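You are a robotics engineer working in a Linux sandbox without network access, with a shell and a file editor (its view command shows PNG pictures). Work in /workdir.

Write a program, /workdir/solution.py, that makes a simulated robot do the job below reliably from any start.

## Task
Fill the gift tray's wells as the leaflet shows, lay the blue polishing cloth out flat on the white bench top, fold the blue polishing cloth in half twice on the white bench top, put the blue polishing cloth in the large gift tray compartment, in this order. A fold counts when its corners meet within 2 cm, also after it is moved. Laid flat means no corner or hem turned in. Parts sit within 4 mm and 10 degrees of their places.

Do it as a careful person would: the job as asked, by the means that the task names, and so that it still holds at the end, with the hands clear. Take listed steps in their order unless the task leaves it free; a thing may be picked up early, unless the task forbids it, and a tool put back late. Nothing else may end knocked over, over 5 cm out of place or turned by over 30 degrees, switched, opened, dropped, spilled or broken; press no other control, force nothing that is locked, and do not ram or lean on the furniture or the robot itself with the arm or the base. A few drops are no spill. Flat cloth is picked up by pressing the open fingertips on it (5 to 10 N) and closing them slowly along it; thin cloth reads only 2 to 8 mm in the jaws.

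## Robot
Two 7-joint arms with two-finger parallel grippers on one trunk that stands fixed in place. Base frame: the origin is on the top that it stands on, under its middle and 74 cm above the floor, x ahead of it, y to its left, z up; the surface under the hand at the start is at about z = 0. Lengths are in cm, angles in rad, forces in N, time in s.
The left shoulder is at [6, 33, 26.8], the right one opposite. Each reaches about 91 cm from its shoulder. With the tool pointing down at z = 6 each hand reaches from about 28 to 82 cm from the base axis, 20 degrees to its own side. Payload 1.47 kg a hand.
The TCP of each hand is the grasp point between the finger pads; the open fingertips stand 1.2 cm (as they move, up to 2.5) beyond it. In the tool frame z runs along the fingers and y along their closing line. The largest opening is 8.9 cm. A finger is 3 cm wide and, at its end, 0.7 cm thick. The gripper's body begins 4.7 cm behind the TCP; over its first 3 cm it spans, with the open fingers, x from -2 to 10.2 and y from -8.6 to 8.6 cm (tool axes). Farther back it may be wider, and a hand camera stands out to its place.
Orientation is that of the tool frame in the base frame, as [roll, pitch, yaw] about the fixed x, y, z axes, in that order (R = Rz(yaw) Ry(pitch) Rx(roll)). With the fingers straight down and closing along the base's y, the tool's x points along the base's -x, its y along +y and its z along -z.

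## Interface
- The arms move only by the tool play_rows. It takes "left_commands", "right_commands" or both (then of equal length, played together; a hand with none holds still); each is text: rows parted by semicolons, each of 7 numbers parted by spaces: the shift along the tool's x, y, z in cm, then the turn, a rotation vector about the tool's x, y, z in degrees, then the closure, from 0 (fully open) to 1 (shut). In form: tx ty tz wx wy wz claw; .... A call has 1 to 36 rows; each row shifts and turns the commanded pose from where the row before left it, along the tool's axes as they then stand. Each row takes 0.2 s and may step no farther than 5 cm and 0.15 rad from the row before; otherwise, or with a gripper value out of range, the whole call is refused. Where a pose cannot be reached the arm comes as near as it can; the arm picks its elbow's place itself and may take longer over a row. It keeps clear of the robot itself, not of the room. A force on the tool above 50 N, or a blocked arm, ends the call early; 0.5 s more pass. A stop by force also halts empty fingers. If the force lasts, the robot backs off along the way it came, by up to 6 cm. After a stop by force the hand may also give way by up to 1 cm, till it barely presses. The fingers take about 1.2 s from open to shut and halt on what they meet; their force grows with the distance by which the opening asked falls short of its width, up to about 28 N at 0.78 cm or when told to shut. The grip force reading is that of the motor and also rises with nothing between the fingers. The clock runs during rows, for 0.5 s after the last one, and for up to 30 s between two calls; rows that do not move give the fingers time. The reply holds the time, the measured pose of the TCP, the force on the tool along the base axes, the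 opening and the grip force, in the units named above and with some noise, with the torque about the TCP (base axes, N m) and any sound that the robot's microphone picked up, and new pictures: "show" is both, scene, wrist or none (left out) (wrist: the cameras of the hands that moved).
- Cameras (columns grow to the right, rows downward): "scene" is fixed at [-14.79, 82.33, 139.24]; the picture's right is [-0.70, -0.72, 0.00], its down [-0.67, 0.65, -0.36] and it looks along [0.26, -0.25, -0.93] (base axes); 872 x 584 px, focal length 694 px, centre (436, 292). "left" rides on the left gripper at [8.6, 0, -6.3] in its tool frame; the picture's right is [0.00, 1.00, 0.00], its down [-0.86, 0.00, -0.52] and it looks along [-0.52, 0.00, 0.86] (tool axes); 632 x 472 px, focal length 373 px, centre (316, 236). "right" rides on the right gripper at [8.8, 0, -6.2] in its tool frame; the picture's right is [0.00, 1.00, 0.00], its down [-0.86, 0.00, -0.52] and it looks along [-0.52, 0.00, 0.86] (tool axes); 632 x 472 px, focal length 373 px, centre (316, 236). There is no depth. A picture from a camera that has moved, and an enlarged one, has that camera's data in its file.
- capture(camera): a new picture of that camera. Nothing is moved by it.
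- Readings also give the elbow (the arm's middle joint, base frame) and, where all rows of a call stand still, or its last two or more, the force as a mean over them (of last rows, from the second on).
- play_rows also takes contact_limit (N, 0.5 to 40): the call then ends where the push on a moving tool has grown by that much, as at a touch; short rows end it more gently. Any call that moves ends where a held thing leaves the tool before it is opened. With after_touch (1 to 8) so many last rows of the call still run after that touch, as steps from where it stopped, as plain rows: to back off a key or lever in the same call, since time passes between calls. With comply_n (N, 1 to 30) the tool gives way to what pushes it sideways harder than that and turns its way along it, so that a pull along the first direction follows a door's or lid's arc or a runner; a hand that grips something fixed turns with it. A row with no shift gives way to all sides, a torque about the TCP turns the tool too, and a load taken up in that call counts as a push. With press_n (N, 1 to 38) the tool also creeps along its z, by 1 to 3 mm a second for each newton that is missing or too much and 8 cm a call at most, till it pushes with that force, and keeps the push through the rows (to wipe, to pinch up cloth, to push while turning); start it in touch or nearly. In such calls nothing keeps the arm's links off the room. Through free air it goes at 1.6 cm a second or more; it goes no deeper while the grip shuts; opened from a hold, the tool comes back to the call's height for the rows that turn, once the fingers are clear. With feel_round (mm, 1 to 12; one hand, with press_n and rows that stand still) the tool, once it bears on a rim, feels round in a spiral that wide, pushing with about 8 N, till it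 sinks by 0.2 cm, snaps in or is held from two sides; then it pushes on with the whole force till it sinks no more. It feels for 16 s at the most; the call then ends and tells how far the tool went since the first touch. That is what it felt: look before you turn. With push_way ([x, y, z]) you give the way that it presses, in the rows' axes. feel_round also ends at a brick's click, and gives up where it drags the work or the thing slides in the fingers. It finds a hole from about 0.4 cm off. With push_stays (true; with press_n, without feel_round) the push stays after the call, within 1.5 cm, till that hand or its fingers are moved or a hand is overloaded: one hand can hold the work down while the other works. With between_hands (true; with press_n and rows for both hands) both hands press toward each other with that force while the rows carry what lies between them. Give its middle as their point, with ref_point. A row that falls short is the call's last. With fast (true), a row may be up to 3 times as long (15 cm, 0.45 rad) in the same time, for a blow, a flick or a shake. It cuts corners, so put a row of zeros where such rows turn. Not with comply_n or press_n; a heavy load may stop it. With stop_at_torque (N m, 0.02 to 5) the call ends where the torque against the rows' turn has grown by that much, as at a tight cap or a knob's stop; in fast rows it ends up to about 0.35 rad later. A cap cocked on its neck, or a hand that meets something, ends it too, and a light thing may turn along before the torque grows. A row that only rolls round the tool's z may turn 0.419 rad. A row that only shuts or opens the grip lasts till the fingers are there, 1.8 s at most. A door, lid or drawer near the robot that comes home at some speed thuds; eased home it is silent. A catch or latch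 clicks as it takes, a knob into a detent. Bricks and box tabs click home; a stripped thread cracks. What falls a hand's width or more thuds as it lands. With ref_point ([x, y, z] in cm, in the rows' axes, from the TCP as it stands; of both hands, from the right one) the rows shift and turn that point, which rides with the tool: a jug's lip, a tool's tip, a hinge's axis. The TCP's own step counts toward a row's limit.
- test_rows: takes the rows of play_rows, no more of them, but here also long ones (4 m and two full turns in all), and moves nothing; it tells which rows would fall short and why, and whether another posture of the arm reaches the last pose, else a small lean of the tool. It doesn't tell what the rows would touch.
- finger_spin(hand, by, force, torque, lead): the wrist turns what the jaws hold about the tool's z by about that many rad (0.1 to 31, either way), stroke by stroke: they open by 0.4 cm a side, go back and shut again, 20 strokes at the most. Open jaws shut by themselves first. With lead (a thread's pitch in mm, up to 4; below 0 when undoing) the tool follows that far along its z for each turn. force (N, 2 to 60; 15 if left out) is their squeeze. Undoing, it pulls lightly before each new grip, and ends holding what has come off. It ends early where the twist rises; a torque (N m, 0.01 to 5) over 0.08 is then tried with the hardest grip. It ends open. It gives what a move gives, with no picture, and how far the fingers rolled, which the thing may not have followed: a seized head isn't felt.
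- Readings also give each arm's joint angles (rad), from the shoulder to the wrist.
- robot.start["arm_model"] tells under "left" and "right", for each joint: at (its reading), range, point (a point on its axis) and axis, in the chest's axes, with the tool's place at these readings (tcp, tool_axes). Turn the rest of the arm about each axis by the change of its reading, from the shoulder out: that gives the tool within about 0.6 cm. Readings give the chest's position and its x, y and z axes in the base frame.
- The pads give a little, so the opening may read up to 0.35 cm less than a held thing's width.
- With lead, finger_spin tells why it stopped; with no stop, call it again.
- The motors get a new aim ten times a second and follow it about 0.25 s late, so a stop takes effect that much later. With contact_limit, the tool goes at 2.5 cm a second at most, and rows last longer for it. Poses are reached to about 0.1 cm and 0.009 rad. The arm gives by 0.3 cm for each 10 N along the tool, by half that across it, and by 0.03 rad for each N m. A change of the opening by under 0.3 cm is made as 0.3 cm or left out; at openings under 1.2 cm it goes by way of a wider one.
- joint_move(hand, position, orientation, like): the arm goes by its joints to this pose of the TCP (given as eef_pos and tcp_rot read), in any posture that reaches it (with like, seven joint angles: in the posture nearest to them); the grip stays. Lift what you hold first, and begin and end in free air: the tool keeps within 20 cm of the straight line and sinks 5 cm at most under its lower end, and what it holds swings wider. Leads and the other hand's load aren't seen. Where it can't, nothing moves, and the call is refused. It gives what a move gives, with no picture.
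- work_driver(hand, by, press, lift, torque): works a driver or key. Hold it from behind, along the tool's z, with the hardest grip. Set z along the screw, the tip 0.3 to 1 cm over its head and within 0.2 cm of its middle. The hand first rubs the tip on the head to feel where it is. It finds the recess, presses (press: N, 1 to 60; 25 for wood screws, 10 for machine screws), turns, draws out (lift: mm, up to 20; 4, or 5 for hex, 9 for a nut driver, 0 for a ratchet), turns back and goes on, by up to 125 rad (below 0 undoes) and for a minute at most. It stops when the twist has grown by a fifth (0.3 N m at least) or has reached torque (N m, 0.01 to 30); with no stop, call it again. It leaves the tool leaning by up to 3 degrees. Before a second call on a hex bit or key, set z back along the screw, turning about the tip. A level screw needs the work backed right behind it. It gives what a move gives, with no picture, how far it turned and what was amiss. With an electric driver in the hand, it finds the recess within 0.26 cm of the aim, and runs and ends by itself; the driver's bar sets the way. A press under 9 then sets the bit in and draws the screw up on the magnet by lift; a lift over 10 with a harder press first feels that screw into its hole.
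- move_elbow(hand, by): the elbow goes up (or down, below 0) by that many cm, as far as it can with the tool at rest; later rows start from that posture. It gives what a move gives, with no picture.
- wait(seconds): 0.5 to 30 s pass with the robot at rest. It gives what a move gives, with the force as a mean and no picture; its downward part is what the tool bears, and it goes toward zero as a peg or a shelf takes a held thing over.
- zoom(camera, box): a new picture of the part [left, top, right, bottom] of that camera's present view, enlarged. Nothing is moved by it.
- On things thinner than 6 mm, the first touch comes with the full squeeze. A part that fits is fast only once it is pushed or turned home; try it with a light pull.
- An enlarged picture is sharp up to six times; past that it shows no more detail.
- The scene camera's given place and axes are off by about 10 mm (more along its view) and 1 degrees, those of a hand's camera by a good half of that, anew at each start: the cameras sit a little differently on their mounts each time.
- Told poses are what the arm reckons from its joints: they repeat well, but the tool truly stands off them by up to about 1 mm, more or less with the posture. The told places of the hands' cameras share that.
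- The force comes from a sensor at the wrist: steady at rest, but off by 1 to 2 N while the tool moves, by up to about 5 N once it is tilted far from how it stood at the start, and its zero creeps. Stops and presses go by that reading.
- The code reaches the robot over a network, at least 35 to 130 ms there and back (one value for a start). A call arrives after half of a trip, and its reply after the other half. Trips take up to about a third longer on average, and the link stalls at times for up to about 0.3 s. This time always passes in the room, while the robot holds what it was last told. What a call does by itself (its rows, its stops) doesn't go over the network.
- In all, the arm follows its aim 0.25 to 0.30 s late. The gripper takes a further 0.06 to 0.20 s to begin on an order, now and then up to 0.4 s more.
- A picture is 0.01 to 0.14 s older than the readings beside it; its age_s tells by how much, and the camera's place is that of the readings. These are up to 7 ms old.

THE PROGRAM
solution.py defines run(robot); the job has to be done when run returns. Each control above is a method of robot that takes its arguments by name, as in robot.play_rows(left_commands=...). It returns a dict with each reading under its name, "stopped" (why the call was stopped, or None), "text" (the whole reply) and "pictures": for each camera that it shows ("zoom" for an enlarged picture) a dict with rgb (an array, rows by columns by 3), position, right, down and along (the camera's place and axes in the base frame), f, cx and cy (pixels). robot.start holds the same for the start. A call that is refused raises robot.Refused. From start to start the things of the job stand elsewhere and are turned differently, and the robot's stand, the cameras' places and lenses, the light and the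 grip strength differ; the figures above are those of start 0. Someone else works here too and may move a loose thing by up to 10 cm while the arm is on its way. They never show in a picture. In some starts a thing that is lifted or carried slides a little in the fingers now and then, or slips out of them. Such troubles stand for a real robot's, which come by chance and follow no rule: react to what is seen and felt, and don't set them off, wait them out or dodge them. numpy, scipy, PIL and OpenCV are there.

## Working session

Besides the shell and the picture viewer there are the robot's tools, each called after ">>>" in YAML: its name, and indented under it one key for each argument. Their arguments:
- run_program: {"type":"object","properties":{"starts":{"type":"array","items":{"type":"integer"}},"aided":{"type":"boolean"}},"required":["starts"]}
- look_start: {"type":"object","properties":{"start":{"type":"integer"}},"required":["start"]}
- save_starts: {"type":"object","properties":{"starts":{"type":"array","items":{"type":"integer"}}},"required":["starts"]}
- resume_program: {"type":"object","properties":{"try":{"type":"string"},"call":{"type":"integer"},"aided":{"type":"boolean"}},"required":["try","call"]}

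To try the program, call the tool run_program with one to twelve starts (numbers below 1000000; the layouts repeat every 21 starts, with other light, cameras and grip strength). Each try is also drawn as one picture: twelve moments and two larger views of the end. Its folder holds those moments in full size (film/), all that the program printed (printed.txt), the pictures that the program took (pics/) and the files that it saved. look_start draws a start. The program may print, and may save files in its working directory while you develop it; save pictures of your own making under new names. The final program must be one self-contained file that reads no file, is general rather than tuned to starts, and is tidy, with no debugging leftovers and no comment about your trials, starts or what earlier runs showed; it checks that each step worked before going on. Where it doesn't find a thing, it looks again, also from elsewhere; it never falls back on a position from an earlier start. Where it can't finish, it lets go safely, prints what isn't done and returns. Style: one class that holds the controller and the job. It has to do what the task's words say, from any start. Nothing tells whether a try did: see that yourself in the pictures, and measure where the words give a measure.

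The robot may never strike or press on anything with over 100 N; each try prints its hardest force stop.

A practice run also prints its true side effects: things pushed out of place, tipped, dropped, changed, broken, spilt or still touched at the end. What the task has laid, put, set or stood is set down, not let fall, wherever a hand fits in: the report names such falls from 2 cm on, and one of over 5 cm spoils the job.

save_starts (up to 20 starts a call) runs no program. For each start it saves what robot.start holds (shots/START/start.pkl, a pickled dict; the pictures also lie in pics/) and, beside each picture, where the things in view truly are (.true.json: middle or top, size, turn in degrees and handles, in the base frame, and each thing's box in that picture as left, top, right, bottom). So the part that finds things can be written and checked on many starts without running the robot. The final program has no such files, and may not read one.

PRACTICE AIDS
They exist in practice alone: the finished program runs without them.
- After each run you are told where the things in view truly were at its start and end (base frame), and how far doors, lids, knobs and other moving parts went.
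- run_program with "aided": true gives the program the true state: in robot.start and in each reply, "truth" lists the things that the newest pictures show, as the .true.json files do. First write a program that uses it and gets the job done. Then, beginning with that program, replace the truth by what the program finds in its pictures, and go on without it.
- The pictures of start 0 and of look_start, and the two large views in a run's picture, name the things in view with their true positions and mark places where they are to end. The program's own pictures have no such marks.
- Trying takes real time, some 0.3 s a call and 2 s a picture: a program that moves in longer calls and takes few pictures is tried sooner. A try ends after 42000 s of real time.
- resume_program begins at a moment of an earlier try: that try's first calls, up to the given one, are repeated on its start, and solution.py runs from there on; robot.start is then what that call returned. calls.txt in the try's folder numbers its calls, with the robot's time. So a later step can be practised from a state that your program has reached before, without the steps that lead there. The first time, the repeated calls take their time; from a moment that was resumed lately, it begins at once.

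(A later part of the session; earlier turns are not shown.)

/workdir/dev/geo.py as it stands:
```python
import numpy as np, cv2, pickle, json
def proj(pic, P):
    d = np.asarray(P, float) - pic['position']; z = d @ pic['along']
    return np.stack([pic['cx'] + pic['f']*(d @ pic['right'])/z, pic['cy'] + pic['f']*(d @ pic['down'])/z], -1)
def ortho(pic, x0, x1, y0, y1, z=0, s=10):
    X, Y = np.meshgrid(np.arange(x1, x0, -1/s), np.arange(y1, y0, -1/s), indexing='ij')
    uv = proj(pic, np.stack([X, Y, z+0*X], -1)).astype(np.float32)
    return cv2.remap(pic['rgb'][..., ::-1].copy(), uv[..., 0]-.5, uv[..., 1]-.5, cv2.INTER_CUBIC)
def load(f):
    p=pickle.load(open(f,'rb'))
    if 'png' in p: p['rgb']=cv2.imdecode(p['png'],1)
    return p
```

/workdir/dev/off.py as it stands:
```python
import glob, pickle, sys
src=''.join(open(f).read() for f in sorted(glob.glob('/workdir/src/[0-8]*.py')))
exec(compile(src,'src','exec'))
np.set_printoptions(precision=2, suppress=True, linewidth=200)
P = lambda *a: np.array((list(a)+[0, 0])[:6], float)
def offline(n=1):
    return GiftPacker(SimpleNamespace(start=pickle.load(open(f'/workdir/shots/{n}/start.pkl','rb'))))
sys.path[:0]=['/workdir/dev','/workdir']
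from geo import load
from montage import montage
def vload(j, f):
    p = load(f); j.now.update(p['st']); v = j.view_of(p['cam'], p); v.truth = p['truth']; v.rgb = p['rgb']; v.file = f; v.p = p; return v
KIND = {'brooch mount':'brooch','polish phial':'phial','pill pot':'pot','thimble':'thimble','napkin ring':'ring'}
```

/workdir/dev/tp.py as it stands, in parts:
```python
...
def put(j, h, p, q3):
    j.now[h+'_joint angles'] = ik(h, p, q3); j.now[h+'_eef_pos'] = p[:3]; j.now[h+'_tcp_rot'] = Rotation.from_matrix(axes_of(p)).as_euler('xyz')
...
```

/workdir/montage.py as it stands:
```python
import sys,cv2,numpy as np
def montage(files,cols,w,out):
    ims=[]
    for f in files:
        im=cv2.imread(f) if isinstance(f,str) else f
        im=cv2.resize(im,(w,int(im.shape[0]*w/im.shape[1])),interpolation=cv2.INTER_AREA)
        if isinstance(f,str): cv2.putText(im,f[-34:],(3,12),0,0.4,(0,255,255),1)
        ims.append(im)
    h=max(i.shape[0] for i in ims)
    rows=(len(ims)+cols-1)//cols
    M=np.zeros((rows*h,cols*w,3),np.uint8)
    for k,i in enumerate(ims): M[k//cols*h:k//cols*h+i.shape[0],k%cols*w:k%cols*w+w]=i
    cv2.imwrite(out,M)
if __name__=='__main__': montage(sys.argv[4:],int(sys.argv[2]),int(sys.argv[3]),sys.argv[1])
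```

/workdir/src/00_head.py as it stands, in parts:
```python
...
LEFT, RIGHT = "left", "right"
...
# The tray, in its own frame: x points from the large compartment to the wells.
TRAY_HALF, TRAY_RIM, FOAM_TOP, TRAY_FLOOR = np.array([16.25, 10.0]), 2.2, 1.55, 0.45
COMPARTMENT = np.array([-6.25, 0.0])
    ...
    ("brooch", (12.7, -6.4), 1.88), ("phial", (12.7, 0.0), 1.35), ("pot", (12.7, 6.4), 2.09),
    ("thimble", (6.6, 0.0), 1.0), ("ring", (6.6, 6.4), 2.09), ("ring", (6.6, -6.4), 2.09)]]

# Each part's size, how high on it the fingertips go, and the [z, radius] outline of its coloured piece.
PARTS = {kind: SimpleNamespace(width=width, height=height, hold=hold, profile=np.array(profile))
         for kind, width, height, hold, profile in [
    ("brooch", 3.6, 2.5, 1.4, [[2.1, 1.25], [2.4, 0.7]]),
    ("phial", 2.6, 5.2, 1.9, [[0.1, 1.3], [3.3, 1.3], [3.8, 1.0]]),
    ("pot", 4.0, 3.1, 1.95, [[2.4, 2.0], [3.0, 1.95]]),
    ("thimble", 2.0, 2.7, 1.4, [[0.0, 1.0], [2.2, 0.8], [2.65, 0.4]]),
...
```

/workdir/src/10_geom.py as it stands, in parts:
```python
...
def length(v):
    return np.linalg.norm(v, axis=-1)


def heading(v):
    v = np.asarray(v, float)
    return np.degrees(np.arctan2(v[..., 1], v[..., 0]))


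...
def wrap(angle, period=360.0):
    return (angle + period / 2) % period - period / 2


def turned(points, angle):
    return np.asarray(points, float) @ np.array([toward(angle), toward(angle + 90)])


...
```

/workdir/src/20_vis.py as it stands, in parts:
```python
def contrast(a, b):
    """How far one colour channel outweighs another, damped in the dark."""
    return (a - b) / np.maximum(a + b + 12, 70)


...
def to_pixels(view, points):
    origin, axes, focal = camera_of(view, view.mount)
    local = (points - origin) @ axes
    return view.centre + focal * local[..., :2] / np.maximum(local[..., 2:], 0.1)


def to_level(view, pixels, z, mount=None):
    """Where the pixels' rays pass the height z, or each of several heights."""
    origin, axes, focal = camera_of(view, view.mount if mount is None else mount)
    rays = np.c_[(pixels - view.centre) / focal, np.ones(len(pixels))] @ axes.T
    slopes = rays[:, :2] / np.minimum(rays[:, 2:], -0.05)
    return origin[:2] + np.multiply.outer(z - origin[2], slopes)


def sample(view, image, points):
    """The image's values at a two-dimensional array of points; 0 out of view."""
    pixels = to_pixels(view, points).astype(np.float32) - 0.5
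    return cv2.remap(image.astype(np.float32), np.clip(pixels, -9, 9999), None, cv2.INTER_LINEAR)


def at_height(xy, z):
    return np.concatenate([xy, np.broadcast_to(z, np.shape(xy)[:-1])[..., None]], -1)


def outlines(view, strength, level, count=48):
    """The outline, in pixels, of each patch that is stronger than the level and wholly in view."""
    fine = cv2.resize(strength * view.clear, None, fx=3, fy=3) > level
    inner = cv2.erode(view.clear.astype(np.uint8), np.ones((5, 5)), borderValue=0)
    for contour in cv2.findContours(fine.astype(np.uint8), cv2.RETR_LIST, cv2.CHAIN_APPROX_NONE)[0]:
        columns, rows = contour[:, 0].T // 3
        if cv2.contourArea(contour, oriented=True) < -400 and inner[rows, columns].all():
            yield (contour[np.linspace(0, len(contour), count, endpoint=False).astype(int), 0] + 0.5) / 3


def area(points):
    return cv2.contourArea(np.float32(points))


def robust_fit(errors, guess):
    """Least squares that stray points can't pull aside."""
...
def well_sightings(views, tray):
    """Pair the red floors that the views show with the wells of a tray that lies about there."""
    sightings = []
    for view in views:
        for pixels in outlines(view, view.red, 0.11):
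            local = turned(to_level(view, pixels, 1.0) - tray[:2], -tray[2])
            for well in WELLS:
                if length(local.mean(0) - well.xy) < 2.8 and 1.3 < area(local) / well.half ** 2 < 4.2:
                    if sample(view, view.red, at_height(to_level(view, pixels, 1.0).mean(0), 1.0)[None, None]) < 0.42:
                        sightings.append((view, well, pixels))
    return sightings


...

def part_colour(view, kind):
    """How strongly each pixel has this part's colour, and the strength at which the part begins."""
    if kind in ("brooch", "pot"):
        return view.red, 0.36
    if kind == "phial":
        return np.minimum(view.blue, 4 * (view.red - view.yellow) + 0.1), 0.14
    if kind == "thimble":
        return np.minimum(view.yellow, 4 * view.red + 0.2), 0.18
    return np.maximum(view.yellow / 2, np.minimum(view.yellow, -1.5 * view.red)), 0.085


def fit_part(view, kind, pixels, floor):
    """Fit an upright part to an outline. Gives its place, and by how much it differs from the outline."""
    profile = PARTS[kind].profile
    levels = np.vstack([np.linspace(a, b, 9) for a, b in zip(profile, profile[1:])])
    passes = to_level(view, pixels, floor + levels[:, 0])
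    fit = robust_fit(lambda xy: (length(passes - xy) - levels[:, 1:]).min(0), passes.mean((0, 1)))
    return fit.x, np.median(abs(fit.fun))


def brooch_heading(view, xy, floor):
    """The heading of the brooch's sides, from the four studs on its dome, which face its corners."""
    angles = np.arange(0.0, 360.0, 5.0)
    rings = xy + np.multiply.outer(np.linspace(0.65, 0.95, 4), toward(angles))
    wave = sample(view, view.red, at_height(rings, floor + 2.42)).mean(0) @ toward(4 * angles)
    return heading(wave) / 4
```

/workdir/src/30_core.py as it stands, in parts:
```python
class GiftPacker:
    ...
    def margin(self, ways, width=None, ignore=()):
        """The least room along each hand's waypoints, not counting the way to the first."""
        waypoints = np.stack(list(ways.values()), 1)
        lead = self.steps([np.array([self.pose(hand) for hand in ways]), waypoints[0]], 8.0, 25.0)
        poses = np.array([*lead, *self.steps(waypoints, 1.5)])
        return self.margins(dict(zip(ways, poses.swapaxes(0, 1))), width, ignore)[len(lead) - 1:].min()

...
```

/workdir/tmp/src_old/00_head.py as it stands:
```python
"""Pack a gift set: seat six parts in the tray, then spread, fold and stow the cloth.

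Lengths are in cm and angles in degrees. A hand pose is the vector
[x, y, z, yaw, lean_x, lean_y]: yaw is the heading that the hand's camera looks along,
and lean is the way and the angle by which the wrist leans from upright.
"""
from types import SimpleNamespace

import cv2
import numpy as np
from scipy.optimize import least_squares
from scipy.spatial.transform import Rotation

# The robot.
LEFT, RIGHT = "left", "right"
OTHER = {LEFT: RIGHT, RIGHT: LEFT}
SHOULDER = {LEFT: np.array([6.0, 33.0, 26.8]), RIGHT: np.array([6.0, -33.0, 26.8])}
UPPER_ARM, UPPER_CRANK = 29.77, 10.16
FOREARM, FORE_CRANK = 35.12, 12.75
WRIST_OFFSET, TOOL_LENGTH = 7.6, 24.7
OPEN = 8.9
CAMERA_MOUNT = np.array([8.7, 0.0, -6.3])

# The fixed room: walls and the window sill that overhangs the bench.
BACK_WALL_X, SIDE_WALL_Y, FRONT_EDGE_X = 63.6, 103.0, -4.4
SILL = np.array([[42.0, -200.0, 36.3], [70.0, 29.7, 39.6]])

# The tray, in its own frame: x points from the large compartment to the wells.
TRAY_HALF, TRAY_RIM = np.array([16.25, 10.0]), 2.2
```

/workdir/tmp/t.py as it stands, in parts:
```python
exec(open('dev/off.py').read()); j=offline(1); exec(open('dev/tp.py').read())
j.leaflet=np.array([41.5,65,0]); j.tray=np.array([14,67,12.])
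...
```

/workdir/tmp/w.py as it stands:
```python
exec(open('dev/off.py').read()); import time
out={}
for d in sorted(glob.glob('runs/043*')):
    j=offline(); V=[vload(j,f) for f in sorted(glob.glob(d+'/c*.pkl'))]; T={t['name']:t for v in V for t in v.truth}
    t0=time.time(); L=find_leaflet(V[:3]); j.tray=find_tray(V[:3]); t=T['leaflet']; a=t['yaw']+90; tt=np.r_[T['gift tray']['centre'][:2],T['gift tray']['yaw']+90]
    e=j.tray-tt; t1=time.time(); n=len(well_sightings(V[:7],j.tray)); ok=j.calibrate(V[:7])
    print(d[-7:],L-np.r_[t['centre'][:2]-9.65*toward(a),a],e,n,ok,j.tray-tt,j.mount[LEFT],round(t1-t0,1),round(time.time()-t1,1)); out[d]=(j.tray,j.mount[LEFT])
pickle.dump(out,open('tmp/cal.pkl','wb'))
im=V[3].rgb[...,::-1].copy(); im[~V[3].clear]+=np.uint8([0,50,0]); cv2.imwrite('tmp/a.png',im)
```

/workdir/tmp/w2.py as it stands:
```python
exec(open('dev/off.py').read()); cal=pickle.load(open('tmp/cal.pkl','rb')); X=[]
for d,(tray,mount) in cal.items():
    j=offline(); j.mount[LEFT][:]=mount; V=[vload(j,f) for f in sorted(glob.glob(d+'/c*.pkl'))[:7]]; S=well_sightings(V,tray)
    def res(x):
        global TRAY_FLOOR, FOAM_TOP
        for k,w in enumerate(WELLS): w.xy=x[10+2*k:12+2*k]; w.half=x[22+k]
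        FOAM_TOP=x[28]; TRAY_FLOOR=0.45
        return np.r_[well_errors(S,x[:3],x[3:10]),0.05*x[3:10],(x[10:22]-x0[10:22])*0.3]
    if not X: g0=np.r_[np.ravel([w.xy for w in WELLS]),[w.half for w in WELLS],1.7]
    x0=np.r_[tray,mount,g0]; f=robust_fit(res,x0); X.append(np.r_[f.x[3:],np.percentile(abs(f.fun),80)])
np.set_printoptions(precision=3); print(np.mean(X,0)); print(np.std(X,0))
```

View /workdir/tmp/a.png

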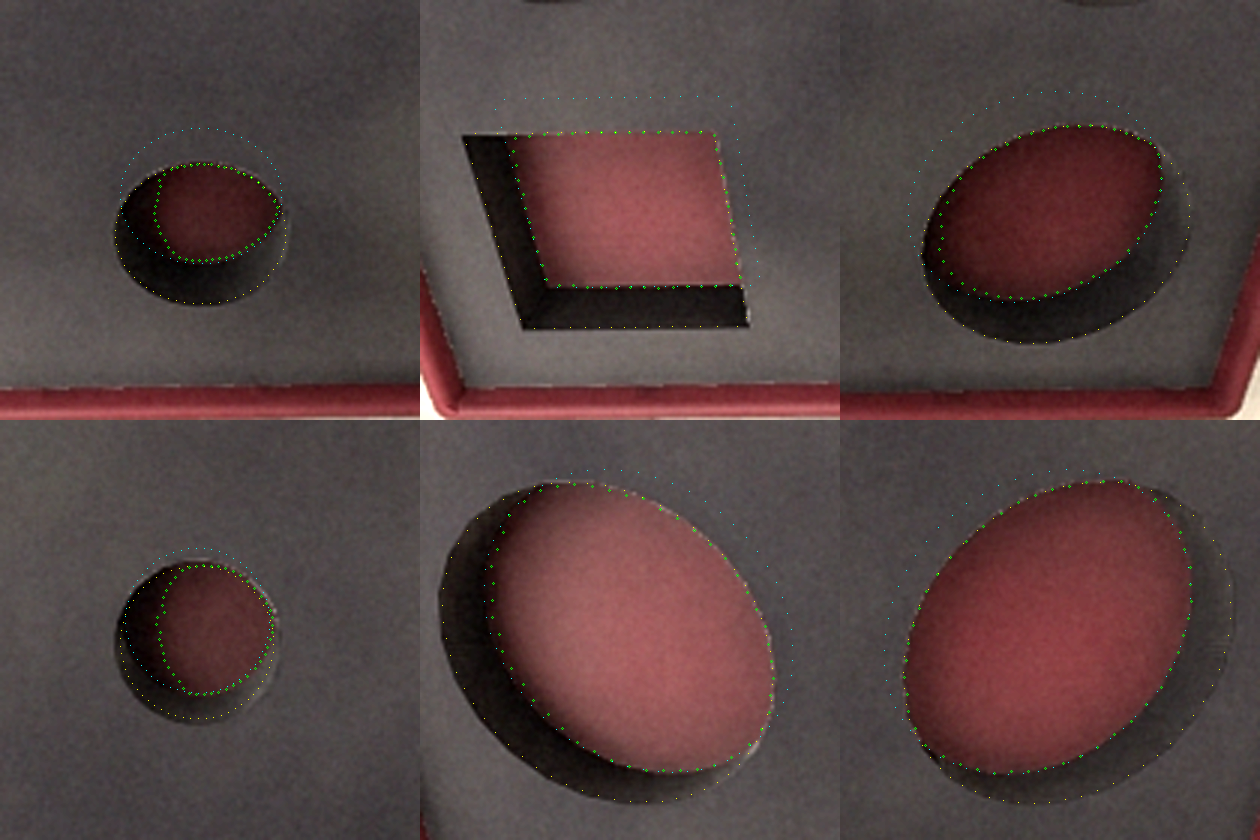

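```bash
cd /workdir && python3 - <<'E'
s=open('src/20_vis.py').read()
s=s.replace("a + b + 12, 70","a + b + 8, 40")
s=s.replace("""                    if sample(view, view.red, at_height(to_level(view, pixels, 1.0).mean(0), 1.0)[None, None]) < 0.42:
                        sightings.append((view, well, pixels))
""","""                    sightings.append((view, well, pixels[light > 0.55 * np.percentile(light, 85)]))
""").replace("""        for pixels in outlines(view, view.red, 0.11):
""","""        for pixels in outlines(view, view.red, 0.11):
            if np.median(under(view.red, (pixels + pixels.mean(0)) / 2)) > 0.42:
                continue
            light = under(view.light, pixels)
""").replace("def at_height","""def under(image, pixels):
    return image[pixels[..., 1].astype(int), pixels[..., 0].astype(int)]


def at_height""")
open('src/20_vis.py','w').write(s)
E
python3 tmp/w.py | cut -c1-8,45-;python3 tmp/w2.py
```

```text
_start0  33 True [ 0.02  0.08 -0.03] [ 0.12  0.08  0.22  0.25 -0.96 -0.17 -0.65] 0.4 0.3
start10   ] 33 True [ 0.06 -0.08 -0.75] [-0.07 -0.17  0.23  0.3   0.01  0.39  0.17] 0.4 0.3
start11 56] 30 True [-0.03  0.04  0.02] [ 0.68 -0.12  0.22  0.47  0.16  0.56 -0.75] 0.4 0.3
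start14 12] 34 True [0.12 0.01 0.19] [ 0.36 -0.69  0.2   0.53  0.03 -0.6   0.25] 0.4 0.4
start16  32 True [-0.06 -0.07 -0.29] [-0.1   0.07  0.33  0.07 -0.21  0.12  0.44] 0.5 0.4
start17  32 True [ 0.07 -0.06  0.12] [-0.34 -0.23  0.58  0.46 -0.14  0.26  0.27] 0.4 0.3
start18 31] 32 True [-0.01 -0.03 -0.07] [-0.38 -0.2  -0.29 -0.06 -0.32  0.18  0.53] 0.5 0.6
_start2 88] 30 True [ 0.03  0.06 -0.23] [ 0.    0.23 -0.54 -0.17 -0.08  0.19 -0.03] 0.4 0.4
_start3 75] 33 True [0.06 0.02 0.34] [-0.07 -0.03  0.05 -1.03 -0.28 -0.28 -0.03] 0.5 0.5
_start4  30 True [-0.07 -0.05  0.24] [-0.07 -0.29  0.19 -0.16  0.05  0.04 -0.03] 0.4 0.5
_start6 38] 34 True [-0.04  0.01  0.18] [-0.64 -0.36 -1.   -0.05  0.15 -0.5   0.37] 0.5 0.6
_start9  31 True [-0.   -0.05 -0.03] [-0.69  0.27 -0.92  0.59  0.1   0.34  0.33] 0.5 0.5
[-0.077 -0.141 -0.056  0.071 -0.196  0.054 -0.142 12.716 -6.401 12.704 -0.002 12.702  6.419  6.591 -0.007  6.585  6.409  6.602 -6.417  1.865  1.367  2.098  1.036  2.103  2.095  1.523  0.042]
[0.38  0.251 0.504 0.439 0.331 0.338 0.572 0.025 0.019 0.011 0.01  0.017 0.03  0.011 0.012 0.025 0.019 0.017 0.026 0.009 0.007 0.01  0.012 0.011 0.007 0.063 0.006]
```

```bash
cd /workdir && sed -i 's/2.2, 1.55, 0.45/2.2, 1.52, 0.45/; s/1\.88)/1.87)/; s/1\.35)/1.37)/; s/2\.09)/2.1)/g; s/0.0), 1\.0)/0.0), 1.04)/' src/00_head.py && python3 tmp/w.py >/dev/null; cat > tmp/w3.py <<'E'
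exec(open('dev/off.py').read()); cal=pickle.load(open('tmp/cal.pkl','rb')); O={}; ims={}
for d,(tray,mount) in cal.items():
    j=offline(); j.mount[LEFT][:]=mount; V=[vload(j,f) for f in sorted(glob.glob(d+'/c*.pkl'))]
    for v in V[3:]:
        for t in v.truth:
            k=KIND.get(t['name'])
            if not k: continue
            c=to_pixels(v,np.array(t['centre']))
            for px in outlines(v,*part_colour(v,k)):
                if length(px.mean(0)-c)<30 and area(px)>300:
                    O.setdefault(k,[]).append((v,px,np.array(t['centre'][:2])))
                    if k=='brooch': print('yaw err',wrap(brooch_heading(v,fit_part(v,k,px,0)[0],0)-t['yaw'],90).round(1),area(px))
                    if abs(c[0]-316)<40 and abs(c[1]-200)<60:
                        c=np.round(c); im=cv2.resize(cv2.getRectSubPix(v.rgb[...,::-1].copy(),(130,130),tuple(c-.5)),None,fx=2,fy=2,interpolation=cv2.INTER_CUBIC)
                        for q in px: cv2.circle(im,tuple(((q-c+65)*2).astype(int)),1,(255,0,255))
                        ims.setdefault(k,[]).append(im)
montage([i for k in ims for i in (ims[k]*6)[::1+len(ims[k])//12][:6]],6,220,'tmp/a.png')
for k,L in O.items():
    p0=PARTS[k].profile.copy()
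    def res(x):
        p=x[:p0.size].reshape(-1,2); lv=np.vstack([np.linspace(a,b,9) for a,b in zip(p,p[1:])]); D=x[p0.size:].reshape(-1,2)
        return np.concatenate([(length(to_level(v,px,lv[:,0])-c-dd)-lv[:,1:]).min(0) for (v,px,c),dd in zip(L,D)]+[0.5*D.ravel(),0.03*(p-p0).ravel()])
    L=L[:24]; f=robust_fit(res,np.r_[p0.ravel(),np.zeros(2*len(L))]); print(k,len(L),f.x[:p0.size],np.percentile(abs(f.fun),[50,80]),f.x[p0.size:].std())
E
python3 tmp/w3.py
```

```text
yaw err 0.8 567.3890474108048
yaw err 8.0 1293.2775912813377
yaw err 1.5 556.3890397814102
yaw err -0.6 1471.333366394043
yaw err 0.6 562.9443164402619
yaw err 4.7 355.2777540422976
yaw err 3.7 1272.6111178928986
yaw err 4.2 477.7222815621644
yaw err -2.5 1313.2781711155549
yaw err -1.0 1111.666702270275
yaw err -2.0 414.22224341495894
ring 24 [-0.24  1.79  2.68  1.99] [0.03 0.1 ] 0.3767257987237671
thimble 21 [-0.2   0.82  2.3   0.82  2.34  0.74] [0.02 0.05] 0.0481169155678182
pot 20 [2.57 1.93 2.01 1.79] [0.02 0.07] 0.06860074790865467
phial 24 [0.55 0.98 3.53 1.23 3.74 0.85] [0.05 0.31] 0.3372832529595152
brooch 11 [2.41 1.17 2.4  0.7 ] [0.03 0.08] 0.07750325912342454
```

View /workdir/tmp/a.png

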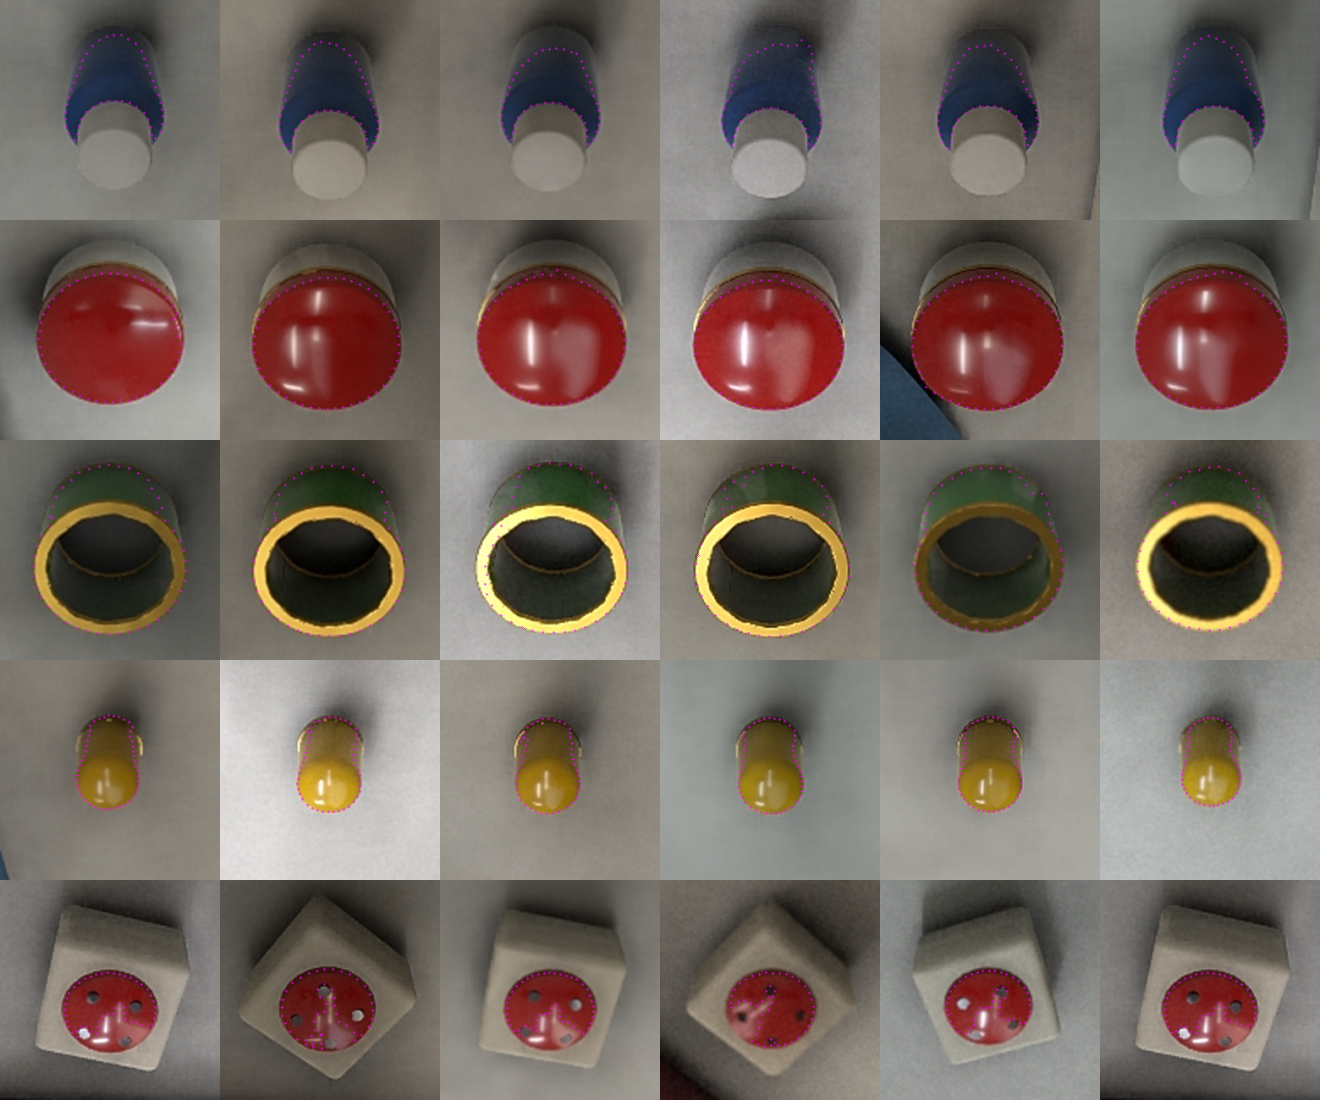

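```bash
cd /workdir && python3 - <<'E'
s=open('src/20_vis.py').read()
a=s.index('def part_colour'); b=s.index('def brooch_heading')
s=s[:a]+'''def part_colour(view, kind):
    """How strongly each pixel has this part's colour, and the strength at which the part begins."""
    if kind in ("brooch", "pot"):
        return view.red, 0.36
    if kind == "phial":
        return np.minimum(view.blue, 4 * (view.red - view.yellow) + 0.12), 0.14
    return np.minimum(view.yellow, 4 * view.red + 0.15), 0.18


def part_errors(view, part, pixels, xy, floor):
    """How far an outline lies from that of an upright part. Its foot, where the colour fades, counts less."""
    def distance(profile):
        levels = np.vstack([np.linspace(a, b, 12) for a, b in zip(profile, profile[1:])])
        gaps = length(to_level(view, pixels, floor + levels[:, 0]) - xy) - levels[:, 1:]
        return gaps.min(0), levels[gaps.argmin(0), 0]

    errors, z = distance(part.profile)
    errors = errors * np.where((z < 1.0) & (errors < 0), 0.3, 1.0)
    if part.cap:
        cap = distance(part.cap)[0]
        errors = np.where(abs(cap) < abs(errors), cap, errors)
    return errors


'''+s[b:]
open('src/20_vis.py','w').write(s)
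s=open('src/00_head.py').read()
s=s[:s.index("# Each part's size")]+'''# Each part's size, how high on it the fingertips go, and the [z, radius] outlines
# of its coloured piece and of a cap that hides some of that.
PARTS = {kind: SimpleNamespace(width=width, height=height, hold=hold, profile=profile, cap=cap)
         for kind, width, height, hold, profile, cap in [
    ("brooch", 3.6, 2.5, 1.4, [[2.25, 1.18], [2.45, 0.7]], None),
    ("phial", 2.6, 5.2, 1.9, [[0.3, 1.2], [3.45, 1.27]], [[3.9, 0.88], [5.1, 0.88]]),
    ("pot", 4.0, 3.1, 1.95, [[2.4, 1.92], [2.6, 1.93]], None),
    ("thimble", 2.0, 2.7, 1.4, [[0.0, 0.83], [2.3, 0.82]], None),
    ("ring", 4.0, 2.8, 1.95, [[2.6, 2.0], [2.7, 2.0]], None)]}
'''
open('src/00_head.py','w').write(s)
s=open('tmp/w3.py').read()
s=s[:s.index('for k,L in O.items')].replace("if k=='brooch': print","if 0: print")+'''
for k,L in O.items():
    part=PARTS[k]; p0=np.array(part.profile+(part.cap or []))
    fits=[robust_fit(lambda x: part_errors(v,part,px,x,0),to_level(v,px,2.2).mean(0)) for v,px,c in L]
    E=np.array([np.r_[turned(f.x-c,-heading(c-v.origin[:2])),np.percentile(abs(f.fun),75)] for f,(v,px,c) in zip(fits,L)]); good=E[:,2]<0.15
    print(k,len(L),good.sum(),'err mean',E[good].mean(0),'sd',E[good].std(0),'bad',E[~good,2])
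    L=[l for l,g in zip(L,good) if g][::1+len(L)//30]
    def res(x):
        p=x[:p0.size].reshape(-1,2); D=x[p0.size:].reshape(-1,2); q=SimpleNamespace(profile=p[:2],cap=list(p[2:]))
        return np.concatenate([part_errors(v,q,px,c+dd,0) for (v,px,c),dd in zip(L,D)]+[0.7*D.ravel(),0.2*(p-p0).ravel()])
    f=robust_fit(res,np.r_[p0.ravel(),np.zeros(2*len(L))]); print('   ',f.x[:p0.size],np.percentile(abs(f.fun),[50,80]),f.x[p0.size:].std())
'''
open('tmp/w3.py','w').write(s)
E
python3 tmp/w3.py
```

```text
ring 50 47 err mean [-0.09 -0.01  0.03] sd [0.07 0.05 0.02] bad [0.43 0.41 0.44]
    [2.52 2.01 2.6  2.01] [0.02 0.03] 0.04647668712527818
thimble 21 21 err mean [-0.14 -0.02  0.06] sd [0.11 0.03 0.02] bad []
    [-0.24  0.84  2.3   0.82] [0.02 0.03] 0.04772197123529551
pot 20 14 err mean [-0.05 -0.01  0.03] sd [0.07 0.05 0.03] bad [0.55 0.56 0.18 0.34 0.58 0.19]
    [2.04 1.81 2.56 1.94] [0.01 0.03] 0.06349547253616668
phial 28 28 err mean [-0.13 -0.03  0.08] sd [0.13 0.08 0.02] bad []
    [-0.17  1.02  3.2   1.27  3.84  0.92  5.11  0.96] [0.02 0.04] 0.0786543066205365
brooch 11 6 err mean [0.16 0.03 0.04] sd [0.1  0.03 0.01] bad [0.37 0.44 0.38 0.44 0.56]
    [2.37 1.17 2.45 0.7 ] [0.02 0.05] 0.08303947466779929
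```

```bash
cd /workdir && python3 - <<'E'
s=open('src/20_vis.py').read()
s=s.replace("def outlines(view, strength, level, count=48):",'''def resampled(polygon, count):
    """Evenly spaced points round a closed polygon."""
    ring = np.vstack([polygon, polygon[:1]])
    along = np.r_[0, np.cumsum(length(np.diff(ring, axis=0)))]
    marks = np.linspace(0, along[-1], count, endpoint=False)
    return np.stack([np.interp(marks, along, coordinate) for coordinate in ring.T], -1)


def outlines(view, strength, level, convex=False):''').replace("yield (contour[np.linspace(0, len(contour), count, endpoint=False).astype(int), 0] + 0.5) / 3","yield (resampled((cv2.convexHull(contour) if convex else contour)[:, 0], 48) + 0.5) / 3").replace("view.red, 0.36","view.red, 0.33")
open('src/20_vis.py','w').write(s)
s=open('src/00_head.py').read()
s=s.replace("[[2.25, 1.18], [2.45, 0.7]]","[[2.37, 1.18], [2.45, 0.7]]").replace("[[0.3, 1.2], [3.45, 1.27]], [[3.9, 0.88], [5.1, 0.88]]","[[0.0, 1.05], [3.2, 1.27]], [[3.82, 0.92], [5.1, 0.95]]").replace("[[2.4, 1.92], [2.6, 1.93]]","[[2.05, 1.82], [2.55, 1.94]]").replace("[[0.0, 0.83], [2.3, 0.82]]","[[-0.2, 0.84], [2.3, 0.82]]").replace("[[2.6, 2.0], [2.7, 2.0]]","[[2.52, 2.01], [2.6, 2.01]]")
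open('src/00_head.py','w').write(s)
E
sed -i 's/\*part_colour(v,k))/*part_colour(v,k),not PARTS[k].cap)/' tmp/w3.py; python3 tmp/w3.py
```

```text
ring 63 50 err mean [-0.01 -0.01  0.03] sd [0.05 0.06 0.01] bad [0.4  0.48 0.54 0.21 0.38 0.38 0.39 0.32 0.38 0.36 0.37 0.46 0.5 ]
    [2.51 2.01 2.61 2.01] [0.02 0.03] 0.04964049001575813
thimble 21 21 err mean [-0.03 -0.01  0.03] sd [0.06 0.03 0.01] bad []
    [-0.18  0.88  2.28  0.83] [0.01 0.02] 0.04685088892563031
pot 20 18 err mean [-0.01 -0.01  0.05] sd [0.08 0.05 0.03] bad [0.19 0.19]
    [1.92 1.8  2.56 1.95] [0.02 0.04] 0.06090747794461167
phial 28 27 err mean [ 0.01 -0.03  0.04] sd [0.09 0.08 0.01] bad [0.15]
    [-0.17  1.01  3.2   1.27  3.86  0.92  5.1   0.96] [0.02 0.04] 0.07979465824848636
brooch 11 11 err mean [-0.01  0.    0.05] sd [0.09 0.05 0.01] bad []
    [2.41 1.2  2.45 0.7 ] [0.02 0.04] 0.0733813408910474
```

```bash
cd /workdir && cat > tmp/w4.py <<'E'
exec(open('dev/off.py').read()); exec(open('dev/tp.py').read()); import time
j=offline(); put(j,RIGHT,P(30,-30,24,-150),0); put(j,LEFT,P(30,45,14,-90),-0.3); t0=time.time()
for z,lean in ((4.1,(0,0)),(6,(0,0)),(4.1,(-12,0)),(6,(-20,0)),(9,(-35,0))):
    print(z,lean)
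    for y in (40,36,32,28,22,16):
        print(y,np.array([max(j.margin({LEFT:[P(x,y,z,yaw,*lean)]*2},4) for yaw in (-90,-180)) for x in (34,37,40,43,46,50,54)]).round(1))
print((time.time()-t0)/420)
E
python3 tmp/w4.py
```

```text
4.1 (0, 0)
40 [5.7 7.4 6.8 6.6 6.6 5.6 3.4]
36 [5.7 4.7 3.5 3.3 3.3 3.3 1.7]
32 [ 4.9  2.7  1.1  0.8  0.8  0.8 -0.4]
28 [ 4.6  2.3  0.7  0.3  0.3  0.1 -2.3]
22 [ 4.6  2.3  0.7  0.3  0.3 -2.3 -4.5]
16 [ 4.6  2.3  0.7  0.3 -0.2 -3.  -5.2]
6 (0, 0)
40 [6.6 7.  6.1 5.9 5.7 5.  3.4]
36 [5.6 3.8 2.5 2.2 2.2 2.2 2.2]
32 [ 4.1  1.5 -0.4 -0.9 -0.9 -0.9 -0.9]
28 [ 3.8  1.1 -1.  -1.6 -1.6 -1.6 -2. ]
22 [ 3.8  1.1 -1.  -1.6 -1.6 -2.6 -5. ]
16 [ 3.8  1.1 -1.  -1.6 -1.6 -3.6 -4.9]
4.1 (-12, 0)
40 [3.5 4.6 6.4 7.6 7.  6.9 4.4]
36 [2.7 4.2 6.1 4.8 3.8 3.7 3.6]
32 [2.5 4.3 4.9 2.9 1.5 1.3 1.3]
28 [2.9 4.5 4.7 2.5 1.1 0.9 0.4]
22 [ 4.8  5.7  4.7  2.5  1.1  0.9 -1.1]
16 [ 6.   7.2  4.7  2.5  1.1 -0.4 -2.2]
6 (-20, 0)
40 [1.  3.6 4.8 6.3 7.7 6.6 5.2]
36 [-0.   2.9  4.4  6.3  4.6  3.2  3.1]
32 [-0.3  2.8  4.6  5.   2.7  0.7  0.5]
28 [0.2 3.3 4.9 4.7 2.3 0.2 0. ]
22 [ 2.3  5.5  6.8  4.7  2.3  0.2 -0.5]
16 [ 5.9  6.7  5.8  2.8  1.  -0.9 -2.7]
9 (-35, 0)
40 [-3.4 -0.5  2.2  4.9  6.6  8.8  2.6]
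36 [-4.9 -1.9  0.8  3.1  5.7  6.2  3.8]
32 [-5.5 -2.4  0.3  2.9  4.7  4.5  1.8]
28 [-4.9 -1.9  0.8  3.   4.8  4.2  1.3]
22 [-2.1  0.5  3.   4.5  6.1 -0.7 -5. ]
16 [ 2.   4.3  5.4  6.1  7.5 -2.7 -4.8]
0.002087217853182838
```

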